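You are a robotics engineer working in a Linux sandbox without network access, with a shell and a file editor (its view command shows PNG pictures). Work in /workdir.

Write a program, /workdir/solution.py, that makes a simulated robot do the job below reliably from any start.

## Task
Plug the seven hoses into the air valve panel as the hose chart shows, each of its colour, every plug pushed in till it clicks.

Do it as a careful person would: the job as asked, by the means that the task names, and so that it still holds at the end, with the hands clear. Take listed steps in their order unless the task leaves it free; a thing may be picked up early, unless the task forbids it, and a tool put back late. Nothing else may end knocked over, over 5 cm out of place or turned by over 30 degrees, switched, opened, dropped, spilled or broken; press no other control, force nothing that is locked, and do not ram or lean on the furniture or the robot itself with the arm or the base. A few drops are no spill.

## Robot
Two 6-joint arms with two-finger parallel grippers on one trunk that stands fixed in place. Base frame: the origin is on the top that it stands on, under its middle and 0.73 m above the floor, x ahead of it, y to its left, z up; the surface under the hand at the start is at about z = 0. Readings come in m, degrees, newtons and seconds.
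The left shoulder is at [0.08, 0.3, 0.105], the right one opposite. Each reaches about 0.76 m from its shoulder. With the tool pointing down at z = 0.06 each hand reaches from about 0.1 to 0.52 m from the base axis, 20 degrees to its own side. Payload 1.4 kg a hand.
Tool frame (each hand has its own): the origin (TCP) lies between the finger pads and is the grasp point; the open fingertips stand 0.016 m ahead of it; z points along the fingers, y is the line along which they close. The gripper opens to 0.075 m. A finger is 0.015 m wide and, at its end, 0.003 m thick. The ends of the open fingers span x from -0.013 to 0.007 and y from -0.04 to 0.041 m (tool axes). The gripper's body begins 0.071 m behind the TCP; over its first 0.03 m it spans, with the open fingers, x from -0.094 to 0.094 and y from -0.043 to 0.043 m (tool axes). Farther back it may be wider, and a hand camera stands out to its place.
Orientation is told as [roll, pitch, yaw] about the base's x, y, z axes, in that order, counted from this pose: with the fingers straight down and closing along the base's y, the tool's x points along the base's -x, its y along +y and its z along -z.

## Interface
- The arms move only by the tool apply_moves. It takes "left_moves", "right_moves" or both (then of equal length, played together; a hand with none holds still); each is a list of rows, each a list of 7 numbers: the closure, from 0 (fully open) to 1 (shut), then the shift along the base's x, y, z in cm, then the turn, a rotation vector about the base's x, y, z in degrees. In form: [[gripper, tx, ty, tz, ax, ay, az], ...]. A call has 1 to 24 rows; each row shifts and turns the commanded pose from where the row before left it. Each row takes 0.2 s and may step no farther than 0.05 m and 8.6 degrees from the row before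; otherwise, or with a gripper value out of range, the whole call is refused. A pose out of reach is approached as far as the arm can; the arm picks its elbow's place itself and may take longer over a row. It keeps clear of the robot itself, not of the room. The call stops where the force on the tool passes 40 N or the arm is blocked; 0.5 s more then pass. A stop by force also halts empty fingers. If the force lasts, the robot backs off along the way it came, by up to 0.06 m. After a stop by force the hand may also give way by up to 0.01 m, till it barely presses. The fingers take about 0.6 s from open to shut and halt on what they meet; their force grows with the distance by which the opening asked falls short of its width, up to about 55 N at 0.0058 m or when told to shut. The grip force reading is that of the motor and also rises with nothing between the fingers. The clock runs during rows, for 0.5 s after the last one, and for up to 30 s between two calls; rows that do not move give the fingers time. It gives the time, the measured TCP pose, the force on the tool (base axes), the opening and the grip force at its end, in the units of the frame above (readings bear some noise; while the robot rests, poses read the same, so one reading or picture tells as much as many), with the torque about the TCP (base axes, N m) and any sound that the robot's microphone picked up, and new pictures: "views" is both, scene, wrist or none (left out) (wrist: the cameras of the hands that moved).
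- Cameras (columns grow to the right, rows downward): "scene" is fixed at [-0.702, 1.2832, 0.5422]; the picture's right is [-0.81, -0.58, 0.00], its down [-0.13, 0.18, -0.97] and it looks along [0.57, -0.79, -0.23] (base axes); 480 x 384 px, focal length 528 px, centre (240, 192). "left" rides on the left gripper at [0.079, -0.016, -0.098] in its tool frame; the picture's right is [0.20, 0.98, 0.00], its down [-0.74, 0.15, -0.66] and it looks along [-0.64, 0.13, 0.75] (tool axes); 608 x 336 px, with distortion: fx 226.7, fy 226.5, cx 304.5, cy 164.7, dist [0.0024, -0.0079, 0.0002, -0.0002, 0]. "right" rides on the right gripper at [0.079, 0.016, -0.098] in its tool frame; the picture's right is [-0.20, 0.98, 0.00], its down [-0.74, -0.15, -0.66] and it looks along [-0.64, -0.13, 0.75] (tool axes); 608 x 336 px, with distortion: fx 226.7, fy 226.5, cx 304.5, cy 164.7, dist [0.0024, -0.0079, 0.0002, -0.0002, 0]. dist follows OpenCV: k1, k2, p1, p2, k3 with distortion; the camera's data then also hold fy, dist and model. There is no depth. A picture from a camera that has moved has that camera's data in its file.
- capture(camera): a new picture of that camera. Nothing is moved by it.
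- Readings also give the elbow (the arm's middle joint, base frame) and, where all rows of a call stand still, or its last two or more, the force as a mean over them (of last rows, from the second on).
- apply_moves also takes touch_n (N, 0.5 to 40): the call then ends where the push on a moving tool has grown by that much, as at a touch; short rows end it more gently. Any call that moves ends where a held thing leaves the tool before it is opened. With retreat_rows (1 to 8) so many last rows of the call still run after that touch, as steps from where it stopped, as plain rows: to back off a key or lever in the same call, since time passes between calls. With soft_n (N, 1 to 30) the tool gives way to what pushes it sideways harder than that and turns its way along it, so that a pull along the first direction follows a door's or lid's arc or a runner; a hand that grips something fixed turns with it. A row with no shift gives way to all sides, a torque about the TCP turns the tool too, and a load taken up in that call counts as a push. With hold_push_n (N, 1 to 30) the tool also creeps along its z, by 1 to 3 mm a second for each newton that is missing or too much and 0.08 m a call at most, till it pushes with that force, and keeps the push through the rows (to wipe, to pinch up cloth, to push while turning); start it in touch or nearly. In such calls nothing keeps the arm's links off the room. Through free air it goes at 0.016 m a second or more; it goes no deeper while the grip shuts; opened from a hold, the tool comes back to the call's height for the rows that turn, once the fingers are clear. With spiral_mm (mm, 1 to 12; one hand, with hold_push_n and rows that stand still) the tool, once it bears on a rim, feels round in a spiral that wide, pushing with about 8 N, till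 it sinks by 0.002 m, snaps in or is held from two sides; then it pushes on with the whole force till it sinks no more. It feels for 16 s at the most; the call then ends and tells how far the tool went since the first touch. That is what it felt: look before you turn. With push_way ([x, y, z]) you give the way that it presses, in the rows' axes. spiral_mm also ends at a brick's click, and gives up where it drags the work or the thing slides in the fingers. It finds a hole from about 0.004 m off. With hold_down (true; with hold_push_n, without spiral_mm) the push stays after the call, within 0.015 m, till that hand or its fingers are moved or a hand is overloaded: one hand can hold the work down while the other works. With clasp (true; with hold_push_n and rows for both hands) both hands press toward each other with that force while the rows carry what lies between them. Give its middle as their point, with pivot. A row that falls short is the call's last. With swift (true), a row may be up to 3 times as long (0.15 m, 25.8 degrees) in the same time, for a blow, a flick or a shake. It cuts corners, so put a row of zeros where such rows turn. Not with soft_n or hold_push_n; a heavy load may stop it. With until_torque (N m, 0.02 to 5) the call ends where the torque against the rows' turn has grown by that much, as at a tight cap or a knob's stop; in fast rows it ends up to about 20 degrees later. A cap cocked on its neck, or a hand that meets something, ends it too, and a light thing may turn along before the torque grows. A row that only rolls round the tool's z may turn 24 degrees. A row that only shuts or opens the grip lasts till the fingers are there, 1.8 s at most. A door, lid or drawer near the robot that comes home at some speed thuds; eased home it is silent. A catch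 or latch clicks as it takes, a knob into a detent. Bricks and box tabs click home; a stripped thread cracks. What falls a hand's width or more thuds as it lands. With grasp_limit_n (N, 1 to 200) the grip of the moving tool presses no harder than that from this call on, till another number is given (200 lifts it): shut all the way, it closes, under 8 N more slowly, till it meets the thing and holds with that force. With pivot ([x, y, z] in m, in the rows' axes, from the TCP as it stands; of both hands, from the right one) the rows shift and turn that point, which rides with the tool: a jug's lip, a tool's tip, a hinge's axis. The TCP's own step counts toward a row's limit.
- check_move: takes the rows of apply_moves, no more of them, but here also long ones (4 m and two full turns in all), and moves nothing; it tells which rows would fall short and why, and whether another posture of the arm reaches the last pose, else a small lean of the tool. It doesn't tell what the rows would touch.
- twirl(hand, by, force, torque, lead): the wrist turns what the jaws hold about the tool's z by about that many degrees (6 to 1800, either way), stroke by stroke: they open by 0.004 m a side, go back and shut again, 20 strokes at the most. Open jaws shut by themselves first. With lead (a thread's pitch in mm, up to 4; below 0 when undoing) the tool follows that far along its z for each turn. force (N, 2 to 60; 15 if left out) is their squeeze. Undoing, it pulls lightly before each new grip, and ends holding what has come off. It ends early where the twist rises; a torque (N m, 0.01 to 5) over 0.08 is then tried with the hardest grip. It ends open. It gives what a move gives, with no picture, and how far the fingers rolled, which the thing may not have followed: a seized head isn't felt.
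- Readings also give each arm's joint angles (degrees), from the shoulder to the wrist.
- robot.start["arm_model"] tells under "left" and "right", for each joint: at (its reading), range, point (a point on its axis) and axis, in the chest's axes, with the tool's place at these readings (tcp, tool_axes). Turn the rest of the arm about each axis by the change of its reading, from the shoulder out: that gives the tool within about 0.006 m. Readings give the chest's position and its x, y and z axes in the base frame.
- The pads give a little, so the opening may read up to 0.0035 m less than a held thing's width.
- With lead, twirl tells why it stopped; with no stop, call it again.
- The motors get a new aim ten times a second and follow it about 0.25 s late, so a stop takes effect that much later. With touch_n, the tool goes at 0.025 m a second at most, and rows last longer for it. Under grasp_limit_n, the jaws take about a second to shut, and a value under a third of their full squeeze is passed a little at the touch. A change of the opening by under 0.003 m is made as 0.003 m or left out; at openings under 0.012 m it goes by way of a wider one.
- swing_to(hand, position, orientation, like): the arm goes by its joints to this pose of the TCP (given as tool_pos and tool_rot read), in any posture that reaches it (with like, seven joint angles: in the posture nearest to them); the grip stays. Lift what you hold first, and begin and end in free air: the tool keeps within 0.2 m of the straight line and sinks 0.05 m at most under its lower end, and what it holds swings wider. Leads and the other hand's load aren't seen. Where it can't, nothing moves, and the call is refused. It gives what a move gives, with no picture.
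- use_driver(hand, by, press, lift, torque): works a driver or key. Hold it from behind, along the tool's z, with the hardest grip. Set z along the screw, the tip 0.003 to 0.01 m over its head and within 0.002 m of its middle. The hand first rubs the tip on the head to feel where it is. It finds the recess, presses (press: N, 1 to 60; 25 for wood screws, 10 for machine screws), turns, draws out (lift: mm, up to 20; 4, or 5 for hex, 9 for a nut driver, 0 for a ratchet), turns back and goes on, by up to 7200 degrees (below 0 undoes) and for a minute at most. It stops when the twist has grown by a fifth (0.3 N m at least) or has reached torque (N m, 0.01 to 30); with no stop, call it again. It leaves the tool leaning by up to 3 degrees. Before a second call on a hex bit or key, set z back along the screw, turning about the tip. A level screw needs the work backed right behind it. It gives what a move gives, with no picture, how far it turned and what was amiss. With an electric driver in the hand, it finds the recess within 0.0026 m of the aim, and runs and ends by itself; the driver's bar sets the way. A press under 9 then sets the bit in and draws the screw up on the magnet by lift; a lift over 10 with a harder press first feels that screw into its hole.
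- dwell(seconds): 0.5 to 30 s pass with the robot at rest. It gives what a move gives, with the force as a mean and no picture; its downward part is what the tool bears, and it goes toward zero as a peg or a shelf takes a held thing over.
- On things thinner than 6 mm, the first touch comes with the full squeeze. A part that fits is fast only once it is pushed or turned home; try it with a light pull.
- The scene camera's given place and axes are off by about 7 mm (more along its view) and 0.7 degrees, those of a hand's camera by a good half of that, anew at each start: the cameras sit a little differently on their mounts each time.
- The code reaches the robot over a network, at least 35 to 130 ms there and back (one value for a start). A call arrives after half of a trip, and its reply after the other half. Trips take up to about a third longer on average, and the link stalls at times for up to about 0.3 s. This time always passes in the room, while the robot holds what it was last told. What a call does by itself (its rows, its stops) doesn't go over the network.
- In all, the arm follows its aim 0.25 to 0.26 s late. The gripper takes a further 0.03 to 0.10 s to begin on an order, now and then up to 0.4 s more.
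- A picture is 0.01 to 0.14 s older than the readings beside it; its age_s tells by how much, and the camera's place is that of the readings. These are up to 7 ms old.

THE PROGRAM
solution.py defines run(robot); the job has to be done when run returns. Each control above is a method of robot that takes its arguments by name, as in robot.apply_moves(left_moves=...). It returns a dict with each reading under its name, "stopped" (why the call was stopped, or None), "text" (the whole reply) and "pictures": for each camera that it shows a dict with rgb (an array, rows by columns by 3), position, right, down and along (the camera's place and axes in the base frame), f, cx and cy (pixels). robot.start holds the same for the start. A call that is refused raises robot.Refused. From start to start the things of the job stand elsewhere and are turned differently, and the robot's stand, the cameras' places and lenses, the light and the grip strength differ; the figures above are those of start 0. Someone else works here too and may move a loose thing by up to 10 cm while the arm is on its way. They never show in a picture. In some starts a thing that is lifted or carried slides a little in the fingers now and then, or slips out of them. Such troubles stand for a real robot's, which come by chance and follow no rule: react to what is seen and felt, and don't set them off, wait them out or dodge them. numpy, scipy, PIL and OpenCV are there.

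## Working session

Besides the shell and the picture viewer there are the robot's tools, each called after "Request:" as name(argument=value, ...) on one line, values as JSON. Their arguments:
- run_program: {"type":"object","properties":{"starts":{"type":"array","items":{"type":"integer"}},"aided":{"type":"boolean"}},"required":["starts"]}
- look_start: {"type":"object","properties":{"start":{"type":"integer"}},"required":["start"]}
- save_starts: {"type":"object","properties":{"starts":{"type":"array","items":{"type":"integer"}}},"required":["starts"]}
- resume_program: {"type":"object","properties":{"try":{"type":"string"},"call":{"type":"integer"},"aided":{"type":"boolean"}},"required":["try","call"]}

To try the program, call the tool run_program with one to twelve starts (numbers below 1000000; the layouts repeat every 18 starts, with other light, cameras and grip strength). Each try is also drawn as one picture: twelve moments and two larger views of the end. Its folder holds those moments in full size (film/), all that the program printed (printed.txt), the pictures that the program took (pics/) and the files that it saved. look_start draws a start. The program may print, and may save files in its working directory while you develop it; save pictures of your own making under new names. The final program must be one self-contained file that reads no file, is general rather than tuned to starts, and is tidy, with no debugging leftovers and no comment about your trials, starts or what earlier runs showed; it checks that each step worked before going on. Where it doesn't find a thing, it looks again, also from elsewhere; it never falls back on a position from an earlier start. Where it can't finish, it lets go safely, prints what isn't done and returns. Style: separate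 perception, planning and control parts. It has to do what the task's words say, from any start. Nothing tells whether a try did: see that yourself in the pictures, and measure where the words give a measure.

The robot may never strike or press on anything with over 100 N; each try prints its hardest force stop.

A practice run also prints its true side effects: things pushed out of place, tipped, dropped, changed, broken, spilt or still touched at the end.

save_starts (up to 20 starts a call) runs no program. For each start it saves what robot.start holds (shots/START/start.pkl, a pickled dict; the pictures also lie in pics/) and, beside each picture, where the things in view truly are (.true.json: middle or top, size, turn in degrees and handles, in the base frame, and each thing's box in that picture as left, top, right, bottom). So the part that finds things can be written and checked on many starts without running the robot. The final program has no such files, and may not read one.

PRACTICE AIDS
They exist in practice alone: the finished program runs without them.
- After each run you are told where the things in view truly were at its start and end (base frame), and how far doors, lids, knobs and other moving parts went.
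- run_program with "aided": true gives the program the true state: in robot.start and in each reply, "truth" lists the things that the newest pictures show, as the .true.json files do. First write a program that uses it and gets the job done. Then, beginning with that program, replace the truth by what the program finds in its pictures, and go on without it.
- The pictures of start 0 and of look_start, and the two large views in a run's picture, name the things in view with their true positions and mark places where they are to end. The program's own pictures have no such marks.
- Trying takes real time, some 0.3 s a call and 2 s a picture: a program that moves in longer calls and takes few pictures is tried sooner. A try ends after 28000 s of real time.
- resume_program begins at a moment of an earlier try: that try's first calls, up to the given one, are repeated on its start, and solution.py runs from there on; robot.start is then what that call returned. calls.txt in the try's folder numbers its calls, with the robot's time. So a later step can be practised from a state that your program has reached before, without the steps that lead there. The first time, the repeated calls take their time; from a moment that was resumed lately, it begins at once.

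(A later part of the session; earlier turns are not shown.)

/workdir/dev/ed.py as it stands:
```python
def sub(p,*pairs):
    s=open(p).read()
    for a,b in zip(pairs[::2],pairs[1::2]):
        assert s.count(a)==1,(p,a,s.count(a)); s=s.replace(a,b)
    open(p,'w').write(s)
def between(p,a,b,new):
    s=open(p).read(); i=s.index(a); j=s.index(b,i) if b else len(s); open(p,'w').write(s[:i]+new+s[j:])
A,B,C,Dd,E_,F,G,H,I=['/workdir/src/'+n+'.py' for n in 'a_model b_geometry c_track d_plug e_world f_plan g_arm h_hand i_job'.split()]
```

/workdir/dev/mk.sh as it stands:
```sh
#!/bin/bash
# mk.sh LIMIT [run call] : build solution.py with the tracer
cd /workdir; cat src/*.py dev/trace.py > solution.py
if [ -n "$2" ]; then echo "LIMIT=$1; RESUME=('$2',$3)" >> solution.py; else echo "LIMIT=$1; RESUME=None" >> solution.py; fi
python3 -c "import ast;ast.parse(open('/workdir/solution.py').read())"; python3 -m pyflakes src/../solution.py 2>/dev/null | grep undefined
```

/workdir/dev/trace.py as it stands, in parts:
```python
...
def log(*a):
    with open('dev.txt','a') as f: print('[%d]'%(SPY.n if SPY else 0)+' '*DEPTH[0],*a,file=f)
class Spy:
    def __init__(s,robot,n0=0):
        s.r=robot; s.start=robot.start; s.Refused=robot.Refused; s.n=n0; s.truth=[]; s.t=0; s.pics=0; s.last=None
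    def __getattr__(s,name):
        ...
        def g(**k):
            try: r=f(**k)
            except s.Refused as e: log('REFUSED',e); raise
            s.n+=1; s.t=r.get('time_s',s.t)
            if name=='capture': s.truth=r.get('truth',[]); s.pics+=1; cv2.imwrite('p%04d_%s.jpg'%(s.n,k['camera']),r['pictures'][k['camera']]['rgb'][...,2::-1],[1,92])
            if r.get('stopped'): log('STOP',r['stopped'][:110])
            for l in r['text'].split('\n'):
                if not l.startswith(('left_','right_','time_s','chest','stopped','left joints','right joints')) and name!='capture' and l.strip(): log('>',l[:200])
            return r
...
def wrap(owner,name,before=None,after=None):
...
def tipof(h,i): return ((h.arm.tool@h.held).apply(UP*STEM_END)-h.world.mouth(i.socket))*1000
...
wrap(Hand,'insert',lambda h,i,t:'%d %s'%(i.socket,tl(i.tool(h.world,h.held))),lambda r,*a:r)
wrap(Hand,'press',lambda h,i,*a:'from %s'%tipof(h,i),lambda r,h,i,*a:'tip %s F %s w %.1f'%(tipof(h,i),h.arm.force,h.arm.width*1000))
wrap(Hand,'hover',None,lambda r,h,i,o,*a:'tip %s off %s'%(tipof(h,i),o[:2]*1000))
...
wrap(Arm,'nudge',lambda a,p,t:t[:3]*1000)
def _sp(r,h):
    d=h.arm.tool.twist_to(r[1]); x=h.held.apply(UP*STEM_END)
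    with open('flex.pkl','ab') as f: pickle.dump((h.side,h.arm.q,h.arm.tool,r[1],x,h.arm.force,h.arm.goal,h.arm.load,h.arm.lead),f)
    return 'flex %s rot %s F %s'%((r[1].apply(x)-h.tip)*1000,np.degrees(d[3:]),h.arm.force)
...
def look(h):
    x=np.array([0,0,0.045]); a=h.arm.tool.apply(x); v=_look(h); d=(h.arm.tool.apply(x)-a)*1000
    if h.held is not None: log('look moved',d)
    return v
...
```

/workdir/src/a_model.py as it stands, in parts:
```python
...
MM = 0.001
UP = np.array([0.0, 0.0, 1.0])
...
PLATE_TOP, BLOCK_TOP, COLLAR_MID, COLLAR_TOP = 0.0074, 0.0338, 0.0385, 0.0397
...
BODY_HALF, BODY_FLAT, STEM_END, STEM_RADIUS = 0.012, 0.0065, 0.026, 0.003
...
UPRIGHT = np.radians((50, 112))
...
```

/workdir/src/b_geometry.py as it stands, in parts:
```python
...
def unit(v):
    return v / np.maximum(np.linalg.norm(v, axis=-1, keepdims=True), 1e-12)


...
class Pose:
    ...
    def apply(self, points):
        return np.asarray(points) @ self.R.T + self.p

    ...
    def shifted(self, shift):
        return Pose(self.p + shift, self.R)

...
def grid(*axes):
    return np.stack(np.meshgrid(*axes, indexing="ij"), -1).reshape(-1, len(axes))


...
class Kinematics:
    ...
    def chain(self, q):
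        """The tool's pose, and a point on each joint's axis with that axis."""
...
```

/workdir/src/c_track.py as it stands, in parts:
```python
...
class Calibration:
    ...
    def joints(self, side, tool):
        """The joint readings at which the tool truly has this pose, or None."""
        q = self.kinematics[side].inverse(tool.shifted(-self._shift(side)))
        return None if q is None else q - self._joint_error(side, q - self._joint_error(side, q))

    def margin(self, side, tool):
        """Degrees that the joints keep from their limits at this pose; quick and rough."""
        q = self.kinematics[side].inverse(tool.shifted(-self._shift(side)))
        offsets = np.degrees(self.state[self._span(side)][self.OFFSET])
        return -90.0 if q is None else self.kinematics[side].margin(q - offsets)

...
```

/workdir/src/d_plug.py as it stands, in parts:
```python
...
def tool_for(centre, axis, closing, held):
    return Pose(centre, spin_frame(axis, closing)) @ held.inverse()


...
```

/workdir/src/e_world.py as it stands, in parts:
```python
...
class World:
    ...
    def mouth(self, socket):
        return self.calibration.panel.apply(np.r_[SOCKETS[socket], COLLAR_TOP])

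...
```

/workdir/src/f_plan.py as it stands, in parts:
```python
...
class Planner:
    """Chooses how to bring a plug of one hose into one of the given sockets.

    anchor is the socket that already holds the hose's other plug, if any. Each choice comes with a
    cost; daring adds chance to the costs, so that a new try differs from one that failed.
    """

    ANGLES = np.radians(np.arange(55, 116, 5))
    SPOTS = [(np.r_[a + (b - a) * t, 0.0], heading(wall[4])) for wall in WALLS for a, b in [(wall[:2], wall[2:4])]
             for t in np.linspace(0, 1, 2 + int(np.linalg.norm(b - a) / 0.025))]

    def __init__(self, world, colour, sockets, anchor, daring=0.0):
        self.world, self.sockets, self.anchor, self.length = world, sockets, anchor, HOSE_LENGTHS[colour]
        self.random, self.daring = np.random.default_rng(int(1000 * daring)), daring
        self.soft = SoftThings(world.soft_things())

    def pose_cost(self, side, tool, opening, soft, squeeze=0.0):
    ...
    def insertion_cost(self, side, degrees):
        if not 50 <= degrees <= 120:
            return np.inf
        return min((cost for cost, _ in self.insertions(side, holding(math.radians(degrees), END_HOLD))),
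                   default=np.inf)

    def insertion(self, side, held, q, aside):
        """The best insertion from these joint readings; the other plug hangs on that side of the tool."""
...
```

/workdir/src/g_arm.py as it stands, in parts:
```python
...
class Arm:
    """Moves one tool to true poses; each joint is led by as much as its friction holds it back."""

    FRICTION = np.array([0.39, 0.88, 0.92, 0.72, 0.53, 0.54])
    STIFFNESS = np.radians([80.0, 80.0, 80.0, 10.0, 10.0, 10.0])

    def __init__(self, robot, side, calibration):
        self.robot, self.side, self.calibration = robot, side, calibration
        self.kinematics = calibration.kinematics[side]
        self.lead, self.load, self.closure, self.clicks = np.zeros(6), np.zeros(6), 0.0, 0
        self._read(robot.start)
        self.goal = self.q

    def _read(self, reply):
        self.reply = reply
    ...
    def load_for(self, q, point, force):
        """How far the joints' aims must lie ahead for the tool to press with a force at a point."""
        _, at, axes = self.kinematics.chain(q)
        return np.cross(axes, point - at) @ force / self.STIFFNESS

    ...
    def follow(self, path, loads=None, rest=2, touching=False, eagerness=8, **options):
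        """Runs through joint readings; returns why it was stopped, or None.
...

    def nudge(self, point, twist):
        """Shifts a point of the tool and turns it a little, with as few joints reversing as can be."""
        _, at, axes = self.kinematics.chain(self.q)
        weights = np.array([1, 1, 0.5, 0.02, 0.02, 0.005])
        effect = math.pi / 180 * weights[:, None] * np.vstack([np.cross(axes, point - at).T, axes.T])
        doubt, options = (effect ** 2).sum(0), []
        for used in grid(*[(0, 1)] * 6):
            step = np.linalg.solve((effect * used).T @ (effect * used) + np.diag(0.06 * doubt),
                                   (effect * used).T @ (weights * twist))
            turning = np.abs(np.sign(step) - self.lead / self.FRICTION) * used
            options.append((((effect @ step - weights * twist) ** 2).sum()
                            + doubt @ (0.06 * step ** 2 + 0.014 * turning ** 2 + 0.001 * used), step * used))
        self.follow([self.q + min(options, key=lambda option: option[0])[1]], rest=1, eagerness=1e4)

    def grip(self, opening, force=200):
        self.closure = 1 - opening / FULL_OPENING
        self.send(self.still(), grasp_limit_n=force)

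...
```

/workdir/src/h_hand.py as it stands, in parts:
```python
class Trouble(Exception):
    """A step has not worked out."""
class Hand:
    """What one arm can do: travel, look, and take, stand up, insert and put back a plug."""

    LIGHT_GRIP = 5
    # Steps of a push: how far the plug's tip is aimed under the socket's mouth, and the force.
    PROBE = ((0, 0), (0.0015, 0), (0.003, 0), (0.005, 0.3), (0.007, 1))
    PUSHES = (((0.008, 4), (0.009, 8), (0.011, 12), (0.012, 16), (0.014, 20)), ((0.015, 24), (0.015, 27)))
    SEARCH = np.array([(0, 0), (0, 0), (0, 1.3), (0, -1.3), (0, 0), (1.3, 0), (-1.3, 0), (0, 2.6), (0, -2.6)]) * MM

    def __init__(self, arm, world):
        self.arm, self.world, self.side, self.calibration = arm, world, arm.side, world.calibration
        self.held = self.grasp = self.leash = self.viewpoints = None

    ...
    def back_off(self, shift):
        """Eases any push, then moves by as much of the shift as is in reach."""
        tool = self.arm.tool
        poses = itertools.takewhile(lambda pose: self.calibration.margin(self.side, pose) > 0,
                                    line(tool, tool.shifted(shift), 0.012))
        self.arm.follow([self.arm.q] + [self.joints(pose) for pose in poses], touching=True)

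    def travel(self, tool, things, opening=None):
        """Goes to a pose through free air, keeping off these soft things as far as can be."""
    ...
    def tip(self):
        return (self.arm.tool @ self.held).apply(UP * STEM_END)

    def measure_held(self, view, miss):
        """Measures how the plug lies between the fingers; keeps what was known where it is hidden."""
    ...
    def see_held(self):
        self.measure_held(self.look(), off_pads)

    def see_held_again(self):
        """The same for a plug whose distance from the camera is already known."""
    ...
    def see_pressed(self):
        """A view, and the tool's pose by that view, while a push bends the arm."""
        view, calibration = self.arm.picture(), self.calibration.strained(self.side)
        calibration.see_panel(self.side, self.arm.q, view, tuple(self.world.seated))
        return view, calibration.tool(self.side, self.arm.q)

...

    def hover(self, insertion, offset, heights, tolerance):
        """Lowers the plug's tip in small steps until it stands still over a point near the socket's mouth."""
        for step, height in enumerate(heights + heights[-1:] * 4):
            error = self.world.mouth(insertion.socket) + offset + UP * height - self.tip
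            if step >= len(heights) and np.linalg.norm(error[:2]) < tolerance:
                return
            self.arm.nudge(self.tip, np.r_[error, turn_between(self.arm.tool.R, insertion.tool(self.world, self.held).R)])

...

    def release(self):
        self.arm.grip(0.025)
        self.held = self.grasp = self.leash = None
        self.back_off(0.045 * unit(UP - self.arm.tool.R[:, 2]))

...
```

```bash
cd /workdir; cat > /tmp/e.py <<'EOF'
exec(open('/workdir/dev/ed.py').read())
between(G,'    def nudge(self','    def grip(self','''    def dip_way(self, point):
        """How a point of the tool moves for each degree that the shoulder alone lowers it."""
        _, at, axes = self.kinematics.chain(self.q)
        return np.cross(axes[1], point - at[1]) * math.pi / 180

    def dip(self, point, depth, force):
        """Lowers a point by the shoulder alone, so that no other joint's friction puts it off."""
        step = self.SHOULDER * (depth / -self.dip_way(point)[2] + self.load_for(self.q, point, -force * UP))
        self.follow([self.q + step * share for share in (0.2, 0.4, 0.7, 1)], rest=1, eagerness=np.inf)

    def rise(self, point, height):
        """Ends a dip and lifts the point to a height over where it is."""
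        shoulder = self.q + height / self.dip_way(point)[2]
        self.follow([np.where(self.SHOULDER, shoulder, self.goal)], rest=1, touching=True, eagerness=np.inf)
        self.note_slips()

    def note_slips(self):
        """Allows for joints that a touch has moved from where they were led."""
        self.lead = np.clip(self.lead + (1 - self.SHOULDER) * (self.goal - self.q), -self.FRICTION, self.FRICTION)

    def nudge(self, point, twist):
        """Shifts and turns a point a little before a dip, with as few joints reversing as can be."""
        _, at, axes = self.kinematics.chain(self.q)
        weights, way = np.diag([1, 1, 0.35, 0.02, 0.02, 0.005]), self.dip_way(point)
        weights[:2, 2] = -way[:2] / way[2]
        effect = math.pi / 180 * weights @ np.vstack([np.cross(axes, point - at).T, axes.T])
        doubt, options = (effect ** 2).sum(0), []
        for used in grid(*[(0, 1)] * 6):
            step = np.linalg.solve((effect * used).T @ (effect * used) + np.diag(0.06 * doubt),
                                   (effect * used).T @ weights @ twist)
            turning = np.abs(np.sign(step) - self.lead / self.FRICTION) * used
            options.append((((effect @ step - weights @ twist) ** 2).sum()
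                            + doubt @ (0.06 * step ** 2 + 0.014 * turning ** 2 + 0.001 * used), step * used))
        self.follow([self.q + min(options, key=lambda option: option[0])[1]], rest=1, eagerness=np.inf)

''')
sub(G,"    STIFFNESS = np.radians([80.0, 80.0, 80.0, 10.0, 10.0, 10.0])\n","    STIFFNESS = np.radians([80.0, 80.0, 80.0, 10.0, 10.0, 10.0])\n    SHOULDER = np.eye(6)[1]\n")
s=open(G).read().replace("eagerness=np.inf","eagerness=1e4"); open(G,'w').write(s)
between(H,'    # Steps of a push','    def __init__','''    # Where the plug's tip is set down, across and along the fingers: on the collar, then for the mouth.
    COLLAR_SPOTS = np.array([(5, 0), (-5, 0), (0, 5), (0, -5)]) * MM
    MOUTH_SPOTS = np.array([(0, 0), (0, 0), (0, 1.4), (0, -1.4), (1.4, 0), (-1.4, 0), (0, 0), (0, 2.8), (0, -2.8)]) * MM
    # Steps of a push: how far the plug's tip is aimed under the socket's mouth, the force, and a lean.
    PUSH = ([(0.005, 1, 0, 0)] * 2
            + [(0.007, 4, 0, 0), (0.009, 8, 0, 0), (0.011, 12, 0, 0), (0.012, 16, 0, 0), (0.014, 20, 0, 0)])
    FIRM_PUSH = [(0.015, 24, 0, 0), (0.015, 27, 0, 0)]
    WOBBLE = [(0.014, 24, 0.045 * math.cos(a), 0.045 * math.sin(a)) for a in np.arange(12) * math.pi / 5] + FIRM_PUSH

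''')
between(H,'    def hover(self','    def release(self','''    def hover(self, insertion, spot, height, tolerance):
        """Brings the plug's tip to a height from which a dip sets it on a spot near the socket's mouth."""
        target = self.world.mouth(insertion.socket) + spot @ [insertion.closing, np.cross(insertion.closing, UP)]
        for _ in range(6):
            way, lean = self.arm.dip_way(self.tip), np.cross(UP, (self.arm.tool @ self.held).R[:, 2])
            error = target + way / way[2] * height - self.tip
            if np.linalg.norm(error - way / way[2] * error[2]) < tolerance and -0.004 < error[2] < 0.6 * height:
                return
            self.arm.nudge(self.tip, np.r_[error, unit(lean) * max(0.0, np.linalg.norm(lean) - 0.035)])

    def dip(self, depth):
        """Sets the plug's tip down lightly; returns how far it then seems to be under the socket's mouth."""
        self.arm.dip(self.tip, self.tip[2] - COLLAR_TOP + depth, 3)
        return COLLAR_TOP - self.tip[2]

    def gauge(self):
        """Learns from the tip's resting on the collar how far the plug is from the camera, and lifts it."""
        view, tool = self.see_pressed()
        self.measure_held(view, lambda held: (tool @ held).apply(UP * STEM_END)[2] - COLLAR_TOP)
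        self.arm.rise(self.tip, COLLAR_TOP + 0.004 - self.tip[2])

    def find_collar(self, insertion):
        for spot in self.COLLAR_SPOTS:
            self.hover(insertion, spot, 0.006, 0.0012)
            if self.dip(0.005) < 0.0048:
                return
            self.arm.rise(self.tip, COLLAR_TOP + 0.008 - self.tip[2])
            self.see_held()
        raise Trouble(f"the collar of socket {insertion.socket} was not felt")

    def find_mouth(self, insertion):
        """Feels for the socket until the stem sinks in."""
        self.find_collar(insertion)
        for spot in self.MOUTH_SPOTS:
            self.gauge()
            self.hover(insertion, spot, 0.003, 0.001)
            self.look()
            self.hover(insertion, spot, 0.0025, 0.0004)
            if self.dip(0.004) > 0.0024:
                self.arm.note_slips()
                return
        self.back_off(0.03 * UP)
        raise Trouble(f"the mouth of socket {insertion.socket} was not found")

    def press(self, entry, steps, touching=True):
        """Holds the plug upright about its tip, which has entered at this place, and pushes it down."""
        path, loads = [], []
        for depth, force, *lean in steps:
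            axis = unit(np.r_[lean, -1])
            path.append(self.joints(tool_for(entry.p - depth * UP - STEM_END * axis, axis, entry.R[:, 0], self.held)))
            loads.append(self.arm.load_for(path[-1], entry.p, -UP * force))
        self.arm.follow(path, loads, rest=1, touching=touching)

    def push_home(self):
        """Pushes a plug whose stem has entered till it clicks, then eases off; returns whether it did."""
        entry, clicks = Pose(np.r_[self.tip[:2], COLLAR_TOP], (self.arm.tool @ self.held).R), self.arm.clicks
        self.press(entry, self.PUSH, False)
        if self.arm.clicks == clicks:
            self.press(entry, self.FIRM_PUSH)
        if self.arm.clicks == clicks:
            self.press(entry, [(0.008, 3, 0, 0)])
            self.see_held_again()
            self.press(entry, self.PUSH[3:] + self.WOBBLE)
        self.press(entry, [(0.013, 0, 0, 0)])
        return self.arm.clicks > clicks

    def insert(self, insertion, things):
        """Pushes the plug into the socket till it clicks; returns False if it has to be planned anew."""
        self.travel(insertion.tool(self.world, self.held, 0.014).shifted(0.005 * insertion.closing), things)
        self.see_held()
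        if min(self.calibration.margin(self.side, insertion.tool(self.world, self.held, height))
               for height in (0.006, -0.014)) < 1:
            return False
        self.find_mouth(insertion)
        if not self.push_home():
            self.back_off(0.04 * UP)
            raise Trouble(f"the plug did not click in socket {insertion.socket}")
        self.release()
        return True

''')
sub(F,"        if not 50 <= degrees <= 120:","        if not UPRIGHT[0] < math.radians(degrees) < UPRIGHT[1]:","    ANGLES = np.radians(np.arange(55, 116, 5))\n","")
T='/workdir/dev/trace.py'
between(T,"wrap(Hand,'press'","def _sp(",'''def tl2(h): return np.degrees((h.arm.tool@h.held).R[:2,2])
INS=[None]
_ins=Hand.insert
def _i2(h,i,t): INS[0]=i; return _ins(h,i,t)
Hand.insert=_i2
wrap(Hand,'press',None,lambda r,h,e,s,*a:'%s tip %s tilt %s F %s w %.1f'%(s[-1][:2],tipof(h,INS[0]),tl2(h),h.arm.force,h.arm.width*1000))
NN=[0]
_nd=Arm.nudge
def _n2(*a): NN[0]+=1; return _nd(*a)
Arm.nudge=_n2
def _dp(h,d):
    a=tipof(h,INS[0]); r=_dip(h,d); log('dip after %d nudges from %s to %s tilt %s F %s'%(NN[0],a,tipof(h,INS[0]),tl2(h),h.arm.force)); NN[0]=0; return r
_dip=Hand.dip; Hand.dip=_dp
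''')
sub(T,"'left joints','right joints'))","'left joints','right joints')) and 'stops so far' not in l","r['stopped'][:110]","r['stopped'][:70]")
EOF
python3 /tmp/e.py; grep -n "ANGLES" src/*.py; dev/mk.sh 4; cat > dev/lg.sh <<'EOF'
#!/bin/bash
# lg.sh run [from] [n]
grep -v -e "travel" -e "look moved" -e "changed by as much" -e "the force on the tool chan" /workdir/runs/$1/dev.txt | awk -v f=${2:-0} '{n=substr($1,2)+0; if(n>=f)print}' | cut -c1-${W:-175} | head -${3:-200}
EOF
chmod +x dev/lg.sh
```

```text
(no output)
```

Request:
run_program(starts=[2,0,16,5], aided=true)

```text
start 2: the program ran to its end; ended at 184 s after 90 calls; force stops 0; side effects: none; picture: runs/026_start2/film.png
truly, at the start (base frame, m): blue air hose middle [0.168, 0.238, 0.003]; blue hose plug middle [0.15, 0.158, 0.006], turned 160.0 degrees; blue hose plug middle [0.195, 0.161, 0.006], turned 164.0 degrees; blue air hose middle [0.213, -0.31, 0.003]; blue hose plug middle [0.209, -0.228, 0.006], turned 150.0 degrees; blue hose plug middle [0.253, -0.239, 0.006], turned 138.0 degrees; blue air hose middle [0.33, -0.332, 0.003]; blue hose plug middle [0.309, -0.253, 0.006], turned 162.0 degrees; blue hose plug middle [0.354, -0.254, 0.006], turned 150.0 degrees; yellow air hose middle [0.277, 0.346, 0.003]; yellow hose plug middle [0.281, 0.24, 0.006], turned 162.0 degrees; yellow hose plug middle [0.324, 0.251, 0.006], turned 170.0 degrees; yellow air hose middle [0.393, -0.353, 0.003]; yellow hose plug middle [0.399, -0.247, 0.006], turned 136.0 degrees; yellow hose plug middle [0.442, -0.259, 0.006], turned 138.0 degrees; red air hose middle [0.456, 0.354, 0.003]
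truly, at the end (base frame, m): blue air hose middle [0.168, 0.238, 0.003]; blue hose plug middle [0.15, 0.158, 0.006], turned 160.0 degrees; blue hose plug middle [0.195, 0.161, 0.006], turned 164.0 degrees; blue air hose middle [0.213, -0.31, 0.003]; blue hose plug middle [0.209, -0.228, 0.006], turned 150.0 degrees; blue hose plug middle [0.253, -0.239, 0.006], turned 138.0 degrees; blue air hose middle [0.33, -0.332, 0.003]; blue hose plug middle [0.309, -0.253, 0.006], turned 162.0 degrees; blue hose plug middle [0.354, -0.254, 0.006], turned 150.0 degrees; yellow air hose middle [0.277, 0.346, 0.003]; yellow hose plug middle [0.281, 0.24, 0.006], turned 162.0 degrees; yellow hose plug middle [0.324, 0.251, 0.006], turned 170.0 degrees; yellow air hose middle [0.393, -0.353, 0.003]; yellow hose plug middle [0.399, -0.247, 0.006], turned 136.0 degrees; yellow hose plug middle [0.442, -0.259, 0.006], turned 138.0 degrees; red air hose middle [0.462, 0.038, 0.089]
Hose 12-14: no red plug can be reached; trying again.
Hose 12-14: no red plug can be reached; trying again.
                              ~~~~^^^^^^^^^^^^^^^^^^^^
  File "solution.py", line 720, in body_marks
    points, tangents, outward = plug_outline(view, pose)
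                                ~~~~~~~~~~~~^^^^^^^^^^^^
  File "solution.py", line 693, in plug_outline
    front = points[:, 2] > 0
            ~~~~~~^^^^^^
IndexError: too many indices for array: array is 1-dimensional, but 2 were indexed

start 0: the program ran to its end; ended at 249 s after 174 calls; force stops 0; side effects: none; picture: runs/026_start0/film.png
truly, at the start (base frame, m): blue air hose middle [0.094, 0.084, 0.003]; blue hose plug middle [0.195, -0.242, 0.006], turned 134.0 degrees; blue air hose middle [0.329, -0.396, 0.003]; blue hose plug middle [0.317, -0.315, 0.006], turned 156.0 degrees; blue hose plug middle [0.362, -0.321, 0.006], turned 143.0 degrees; yellow air hose middle [0.369, 0.246, 0.003]; yellow hose plug middle [0.312, 0.156, 0.006], turned 0.0 degrees; yellow hose plug middle [0.355, 0.14, 0.006], turned 131.0 degrees; yellow air hose middle [0.431, -0.45, 0.003]; yellow hose plug middle [0.429, -0.344, 0.006], turned 141.0 degrees; yellow hose plug middle [0.473, -0.352, 0.006], turned 143.0 degrees; red air hose middle [0.417, 0.275, 0.017]; red hose plug middle [0.391, 0.189, 0.008], turned -17.0 degrees; red hose plug middle [0.447, 0.19, 0.007], turned 15.0 degrees; red air hose middle [0.489, 0.297, 0.003]; red hose plug middle [0.496, 0.206, 0.006], turned 174.0 degrees
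truly, at the end (base frame, m): blue air hose middle [0.094, 0.084, 0.003]; blue hose plug middle [0.114, 0.005, 0.006], turned -173.0 degrees; blue hose plug middle [0.153, 0.027, 0.006], turned -169.0 degrees; blue hose plug middle [0.195, -0.242, 0.006], turned 134.0 degrees; blue air hose middle [0.329, -0.396, 0.003]; blue hose plug middle [0.317, -0.315, 0.006], turned 156.0 degrees; blue hose plug middle [0.362, -0.321, 0.006], turned 143.0 degrees; yellow air hose middle [0.369, 0.246, 0.003]; yellow hose plug middle [0.312, 0.156, 0.006], turned 29.0 degrees; yellow hose plug middle [0.355, 0.14, 0.006], turned 137.0 degrees; yellow air hose middle [0.431, -0.45, 0.003]; yellow hose plug middle [0.429, -0.344, 0.006], turned 141.0 degrees; yellow hose plug middle [0.473, -0.352, 0.006], turned 143.0 degrees; red air hose middle [0.33, -0.059, 0.055]; red hose plug middle [0.389, -0.102, 0.049], turned -68.0 degrees; red hose plug middle [0.223, -0.117, 0.012], turned -5.0 degrees
Hose 12-14: a pose is out of reach; trying again.
Hose 12-14: the fingers did not close on the plug's body; trying again.
                              ~~~~^^^^^^^^^^^^^^^^^^^^
  File "solution.py", line 720, in body_marks
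    points, tangents, outward = plug_outline(view, pose)
                                ~~~~~~~~~~~~^^^^^^^^^^^^
  File "solution.py", line 693, in plug_outline
    front = points[:, 2] > 0
            ~~~~~~^^^^^^
IndexError: too many indices for array: array is 1-dimensional, but 2 were indexed

start 16: the program ran to its end; ended at 183 s after 94 calls; force stops 0; side effects: none; picture: runs/026_start16/film.png
truly, at the start (base frame, m): blue air hose middle [0.06, 0.544, 0.003]; blue hose plug middle [0.078, 0.464, 0.006], turned -174.0 degrees; blue hose plug middle [0.117, 0.486, 0.006], turned -171.0 degrees; blue air hose middle [0.228, -0.032, 0.004]; blue hose plug middle [0.161, 0.015, 0.007], turned 39.0 degrees; blue hose plug middle [0.196, 0.043, 0.007], turned 39.0 degrees; blue air hose middle [0.242, -0.03, 0.006]; blue hose plug middle [0.263, 0.05, 0.007], turned -130.0 degrees; blue hose plug middle [0.299, 0.027, 0.007], turned 136.0 degrees; yellow air hose middle [0.294, 0.656, 0.003]; yellow hose plug middle [0.278, 0.55, 0.006], turned 152.0 degrees; yellow hose plug middle [0.323, 0.553, 0.006], turned 160.0 degrees; yellow air hose middle [0.371, -0.1, 0.003]; yellow hose plug middle [0.34, 0.002, 0.006], turned 157.0 degrees; yellow hose plug middle [0.385, 0.006, 0.006], turned 159.0 degrees; red air hose middle [0.402, 0.631, 0.003]
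truly, at the end (base frame, m): blue air hose middle [0.06, 0.544, 0.003]; blue hose plug middle [0.078, 0.464, 0.006], turned -174.0 degrees; blue hose plug middle [0.117, 0.486, 0.006], turned -171.0 degrees; blue air hose middle [0.228, -0.032, 0.004]; blue hose plug middle [0.161, 0.015, 0.007], turned 39.0 degrees; blue hose plug middle [0.196, 0.043, 0.007], turned 39.0 degrees; blue air hose middle [0.242, -0.03, 0.006]; blue hose plug middle [0.263, 0.05, 0.007], turned -130.0 degrees; blue hose plug middle [0.299, 0.027, 0.007], turned 136.0 degrees; yellow hose plug middle [0.323, 0.553, 0.006], turned 160.0 degrees; yellow air hose middle [0.371, -0.1, 0.003]; yellow hose plug middle [0.34, 0.002, 0.006], turned 157.0 degrees; yellow hose plug middle [0.385, 0.006, 0.006], turned 159.0 degrees; red air hose middle [0.4, 0.26, 0.078]; red hose plug middle [0.339, 0.248, 0.049], turned -107.0 degrees; red hose plug middle [0.379, 0.342, 0.018], turned -157.0 degrees
Hose 12-14: the fingers did not close on the plug's body; trying again.
Hose 12-14: no red plug can be reached; trying again.
Hose 12-14: no red plug can be reached; trying again.

start 5: the program ran to its end; ended at 181 s after 99 calls; force stops 0; side effects: none; picture: runs/026_start5/film.png
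truly, at the start (base frame, m): blue hose plug middle [0.195, 0.322, 0.006], turned 132.0 degrees; blue air hose middle [0.165, -0.081, 0.003]; blue hose plug middle [0.115, -0.017, 0.006], turned -174.0 degrees; blue hose plug middle [0.156, 0.001, 0.006], turned 174.0 degrees; blue air hose middle [0.319, -0.227, 0.003]; blue hose plug middle [0.316, -0.146, 0.006], turned 150.0 degrees; blue hose plug middle [0.359, -0.156, 0.006], turned 138.0 degrees; yellow air hose middle [0.328, 0.486, 0.016]; yellow hose plug middle [0.31, 0.384, 0.006], turned 173.0 degrees; yellow hose plug middle [0.335, 0.382, 0.007], turned -173.0 degrees; yellow air hose middle [0.479, -0.224, 0.003]; yellow hose plug middle [0.452, -0.121, 0.006], turned 154.0 degrees; yellow hose plug middle [0.497, -0.119, 0.006], turned 156.0 degrees; red air hose middle [0.398, 0.458, 0.003]; red hose plug middle [0.41, 0.367, 0.006], turned -176.0 degrees; red hose plug middle [0.452, 0.384, 0.006], turned 179.0 degrees
truly, at the end (base frame, m): blue hose plug middle [0.195, 0.322, 0.006], turned 132.0 degrees; blue air hose middle [0.165, -0.081, 0.003]; blue hose plug middle [0.115, -0.017, 0.006], turned -174.0 degrees; blue hose plug middle [0.156, 0.001, 0.006], turned 174.0 degrees; blue air hose middle [0.319, -0.227, 0.003]; blue hose plug middle [0.316, -0.146, 0.006], turned 150.0 degrees; blue hose plug middle [0.359, -0.156, 0.006], turned 138.0 degrees; yellow air hose middle [0.328, 0.486, 0.016]; yellow air hose middle [0.479, -0.224, 0.003]; yellow hose plug middle [0.452, -0.121, 0.006], turned 154.0 degrees; yellow hose plug middle [0.497, -0.119, 0.006], turned 156.0 degrees; red air hose middle [0.465, 0.104, 0.07]; red hose plug middle [0.389, 0.098, 0.049], turned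 -120.0 degrees; red hose plug middle [0.511, 0.008, 0.009], turned -3.0 degrees; red air hose middle [0.549, 0.452, 0.003]; red hose plug middle [0.553, 0.36, 0.006], turned 148.0 degrees
Hose 12-14: the fingers did not close on the plug's body; trying again.
Hose 12-14: no red plug can be reached; trying again.
Hose 12-14: no red plug can be reached; trying again.
```

```bash
cd /workdir; dev/lg.sh 026_start2; dev/lg.sh 026_start5
```

```text
[6] find_panel -> 2 views [368.7  19.8  -2. ] (15.2s)
[12] survey -> [4, 4, 6] dot True (23.5s)
[12] plug_in ==== ('red', [12, 14], None, 0.0) sim 25 real 39 pics 5
[12]  take left red [427. 272.   6.] ax[-1.5 -9.9 -0. ] sc 1.00 | p[-10.3   0.   12.4] phi 170 along -11.0 | tool [429. 284.  17.] h -99 lean 10
[14]   find_again -> True red [423. 272.   6.] ax[-1.2 -9.9 -0. ] sc 1.00 drop 0.0 err [ -5.1  -2.7 -40.9]  (2.1s)
[17]   find_again -> True red [423. 272.   7.] ax[-1.3 -9.9  0.1] sc 1.00 drop 0.1 err [ 1.6  0.8 -0.4]  
[19]  take -> p[-9.7  0.  12.6] phi 171 along -10.4 w 11.8 (21.9s)
[19]  stand_up [ 80. 144.] sense 1 slope 25 end 80
[21]   measure_held -> p[-7.7  0.  12.3] phi 171 along -8.4 w 11.8  
[27]   measure_held -> p[ 0.8  0.5 17.9] phi 88 along -7.4 w 11.7  
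[27]  insert 12 [392.  -0.  70.] h -151 lean 2
[29]   measure_held -> p[ 0.6  0.5 18.3] phi 89 along -7.8 w 11.7  
[31]   dip after 1 nudges from [ 2.6 -5.2  7.8] to [ 2.2 -4.1 -1.7] tilt [-2.3  0.7] F [-3.5  3.7  2. ]
[32]   see_pressed -> flex [-0.2  0.3  0.5] rot [-0.  -0.2  0. ] F [-3.5  3.7  2. ] (1.8s)
[32]   measure_held -> p[ 1.6  0.2 17.1] phi 89 along -6.6 w 11.7  
[40]   dip after 5 nudges from [ 0.5 -0.1  4.7] to [ 0.  -0.  -3.4] tilt [-2.3  1.1] F [-3.8  2.8  1.5]
[41]    > heard: snap
[41]   press -> (0.014, 20) tip [ -1.8  -0.4 -17.1] tilt [-0.   0.4] F [ 0.3 -1.1 20.9] w 11.7 (6.3s)
[42]   press -> (0.013, 0) tip [  0.4  -0.  -13.4] tilt [0.5 0.2] F [-2.1  1.4 -1.5] w 11.7 (3.3s)
[44]  insert -> True (54.8s)
[44] plug_in ==== ('red', [14], 12, 0.0) sim 72 real 158 pics 12
[50]   find_plugs -> 2 views:  
[52]   find_plugs -> 3 views:  
[54]   find_plugs -> 4 views:  
[56]   find_plugs -> 5 views: red [496. 129.  18.] ax[-3.  -8.9  3.5] sc 0.65 
[60]   find_plugs -> 6 views: red [494. 126.  17.] ax[ 2.1  7.8 -5.8] sc 0.65 
[62]   find_plugs -> 7 views: red [492. 129.  20.] ax[ 0.6  9.6 -2.6] sc 0.72 
[64]   find_plugs -> 8 views: red [492. 129.  20.] ax[ 0.5  9.7 -2.4] sc 0.76 
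[64]  scan -> red [492. 129.  20.] ax[ 0.5  9.7 -2.4] sc 0.76 (88.7s)
[64]  TROUBLE plug_in no red plug can be reached
[64] put_back 
[66] plug_in ==== ('red', [14], 12, 0.4) sim 126 real 252 pics 20
[71]   find_plugs -> 2 views: red [490. 115.  22.] ax[-6.7 -5.1  5.4] sc 0.82 
[74]   find_plugs -> 3 views: red [496. 127.  18.] ax[ 2.8  8.8 -3.9] sc 0.69 
[76]   find_plugs -> 4 views: red [492. 129.  20.] ax[ 0.6  9.6 -2.7] sc 0.89 
[78]   find_plugs -> 5 views: red [492. 129.  20.] ax[ 0.7  9.6 -2.7] sc 0.89; red [492. 129.  19.] ax[ 0.7  9.6 -2.8] sc 0.84 
[78]  scan -> red [492. 129.  20.] ax[ 0.7  9.6 -2.7] sc 0.89 (43.5s)
[78]  TROUBLE plug_in no red plug can be reached
[78] put_back 
[80] plug_in ==== ('red', [14], 12, 0.8) sim 158 real 300 pics 25
[85]   find_plugs -> 2 views: red [491. 116.  20.] ax[-6.8 -4.5  5.8] sc 0.72 
[88]   find_plugs -> 3 views: red [491. 129.  20.] ax[ 0.3  9.7 -2.4] sc 0.82 
[90] Traceback (most recent call last):
  File "solution.py", line 2211, in run
    if not RESUME: _run(SPY)
                   ~~~~^^^^^
  File "solution.py", line 2101, in run
    Job(robot).run()
    ~~~~~~~~~~~~~~^^
  File "solution.py", line 2096, in run
    self.connect(colour, sockets)
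    ~~~~~~~~~~~~^^^^^^^^^^^^^^^^^
  File "solution.py", line 2070, in connect
    self.plug_in(colour, empty, anchor, 0.4 * failures)
    ~~~~~~~~~~~~^^^^^^^^^^^^^^^^^^^^^^^^^^^^^^^^^^^^^^^
  File "solution.py", line 2228, in _limited
    return _plug_in(*a)
  File "solution.py", line 2141, in g
    try: r=f(*a,**k)
           ~^^^^^^^^
  File "solution.py", line 2031, in plug_in
    plugs = self.candidates(colour, anchor)
  File "solution.py", line 2007, in candidates
    plug = self.scan(colour, world.mouth(anchor), 0.75 * HOSE_LENGTHS[colour], self.lost_at, anchor)
  File "solution.py", line 2141, in g
    try: r=f(*a,**k)
           ~^^^^^^^^
  File "solution.py", line 1994, in scan
    plug = max(find_plugs(views, colour, allowed, middle, radius), key=likelihood, default=None)
               ~~~~~~~~~~^^^^^^^^^^^^^^^^^^^^^^^^^^^^^^^^^^^^^^^^
  File "solution.py", line 2141, in g
    try: r=f(*a,**k)
           ~^^^^^^^^
  File "solution.py", line 886, in find_plugs
    return pick_plugs(views, colour, centres[::len(centres) // 1200 + 1], axes, (0.003,) * 3 + (0.25, 0.25, 0.4))
  File "solution.py", line 839, in pick_plugs
    pose, share = fit_plug(views, colour, plug_pose(centres[row], axes[column]), spread)
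                  ~~~~~~~~^^^^^^^^^^^^^^^^^^^^^^^^^^^^^^^^^^^^^^^^^^^^^^^^^^^^^^^^^^^^^^
  File "solution.py", line 752, in fit_plug
    points, tangents, rising, image, least = kind(view, colour, pose)
                                             ~~~~^^^^^^^^^^^^^^^^^^^^
  File "solution.py", line 720, in body_marks
    points, tangents, outward = plug_outline(view, pose)
                                ~~~~~~~~~~~~^^^^^^^^^^^^
  File "solution.py", line 693, in plug_outline
    front = points[:, 2] > 0
            ~~~~~~^^^^^^
IndexError: too many indices for array: array is 1-dimensional, but 2 were indexed

[90] END sim 184 real 334 pics 29
[6] find_panel -> 2 views [362.2 117.2  11.8] (15.8s)
[37] survey -> [4, 4, 6] dot True (104.3s)
[37] plug_in ==== ('red', [12, 14], None, 0.0) sim 81 real 121 pics 15
[37]  take left red [404. 364.   6.] ax[ 3.5 -9.4  0.1] sc 0.99 | p[-10.3   0.   12.4] phi 170 along -11.0 | tool [400. 376.  17.] h -70 lean 10
[39]   find_again -> True red [409. 367.   6.] ax[ 3.5 -9.4  0. ] sc 0.99 drop 0.0 err [  2.7   0.7 -48.6]  (1.6s)
[42]   find_again -> True red [408. 368.   6.] ax[ 3.6 -9.3 -0. ] sc 0.99 drop 0.8 err [-0.7  0.9 -0.8]  
[44]  take -> p[-9.1 -0.  12.5] phi 170 along -9.8 w 11.9 (22.0s)
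[44]  stand_up [ 80. 144.] sense 1 slope 25 end 80
[46]   measure_held -> p[-8.1  0.  12.3] phi 170 along -8.8 w 11.9  
[52]   measure_held -> p[ 1.6  0.4 19.5] phi 83 along -9.1 w 11.8  
[52]  insert 12 [389.  97.  71.] h -121 lean 7
[54]   measure_held -> p[ 1.8  0.6 19.5] phi 82 along -9.1 w 11.8  
[57]   dip after 2 nudges from [ 4.4 -2.3  4.6] to [ 4.8 -2.2 -3.8] tilt [-1.2  3. ] F [-2.3  1.4  2.7]
[58]   see_pressed -> flex [0.6 0.8 0.5] rot [ 0.2 -0.2  0.2] F [-2.3  1.4  2.7] (1.6s)
[58]   measure_held -> p[ 3.6  0.2 16. ] phi 84 along -5.8 w 11.8  
[67]   dip after 6 nudges from [ 0.8 -0.4  3.1] to [-0.8  0.5 -3.6] tilt [-2.6  1.6] F [-2.2  1.8  0.8]
[68]    > heard: snap
[68]   press -> (0.014, 20) tip [ -4.6   0.1 -19.5] tilt [-1.   0.5] F [ 1.  -0.6 22.2] w 11.8 (7.3s)
[69]   press -> (0.013, 0) tip [ -0.7   0.5 -14.3] tilt [-0.1  0.4] F [-0.6  1.5  0.8] w 11.8 (2.7s)
[71]  insert -> True (61.9s)
[71] plug_in ==== ('red', [14], 12, 0.0) sim 130 real 251 pics 22
[76]   find_plugs -> 2 views: red [508.  30.  13.] ax[ 2.5 -8.6 -4.5] sc 0.96 
[76]  scan -> red [508.  30.  13.] ax[ 2.5 -8.6 -4.5] sc 0.96 (20.6s)
[76]  take left red [508.  30.  13.] ax[ 2.5 -8.6 -4.5] sc 0.96 | p[-5.  0. 20.] phi 120 along -11.0 | tool [504.  45.  27.] h -73 lean 33
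[78]   find_again -> True red [508.  30.  13.] ax[ 2.2 -8.9 -4. ] sc 0.96 drop 0.0 err [  3.1 -16.9 -50.5]  (1.9s)
[81]   find_again -> True red [514.   2.  11.] ax[ 4.3 -8.2 -3.7] sc 0.96 drop -5.2 err [  0.2 -30.2  -0.8]  (1.6s)
[84]   find_again -> True red [512.   3.  12.] ax[ 3.  -9.4 -1.7] sc 0.96 drop -5.2 err [ -1.    0.7 -19.3]  (1.9s)
[85]   TROUBLE take the fingers did not close on the plug's body
[85] put_back 
[87] plug_in ==== ('red', [14], 12, 0.4) sim 158 real 312 pics 27
[91]   find_plugs -> 2 views: red [510.  11.  10.] ax[ 2.6 -9.1 -3.1] sc 0.91; red [504.  19.  18.] ax[ 2.9 -8.9 -3.6] sc 0.61 
[91]  scan -> red [510.  11.  10.] ax[ 2.6 -9.1 -3.1] sc 0.91 (11.6s)
[91]  TROUBLE plug_in no red plug can be reached
[91] put_back 
[93] plug_in ==== ('red', [14], 12, 0.8) sim 170 real 328 pics 29
[97]   find_plugs -> 2 views: red [511.  10.   9.] ax[ 2.5 -9.2 -3.1] sc 0.93; red [506.  17.  16.] ax[ 2.1 -9.5 -2.4] sc 0.63 
[97]  scan -> red [511.  10.   9.] ax[ 2.5 -9.2 -3.1] sc 0.93 (10.6s)
[97]  TROUBLE plug_in no red plug can be reached
[97] put_back 
[99] stopped by harness
[99] END sim 181 real 343 pics 31
```

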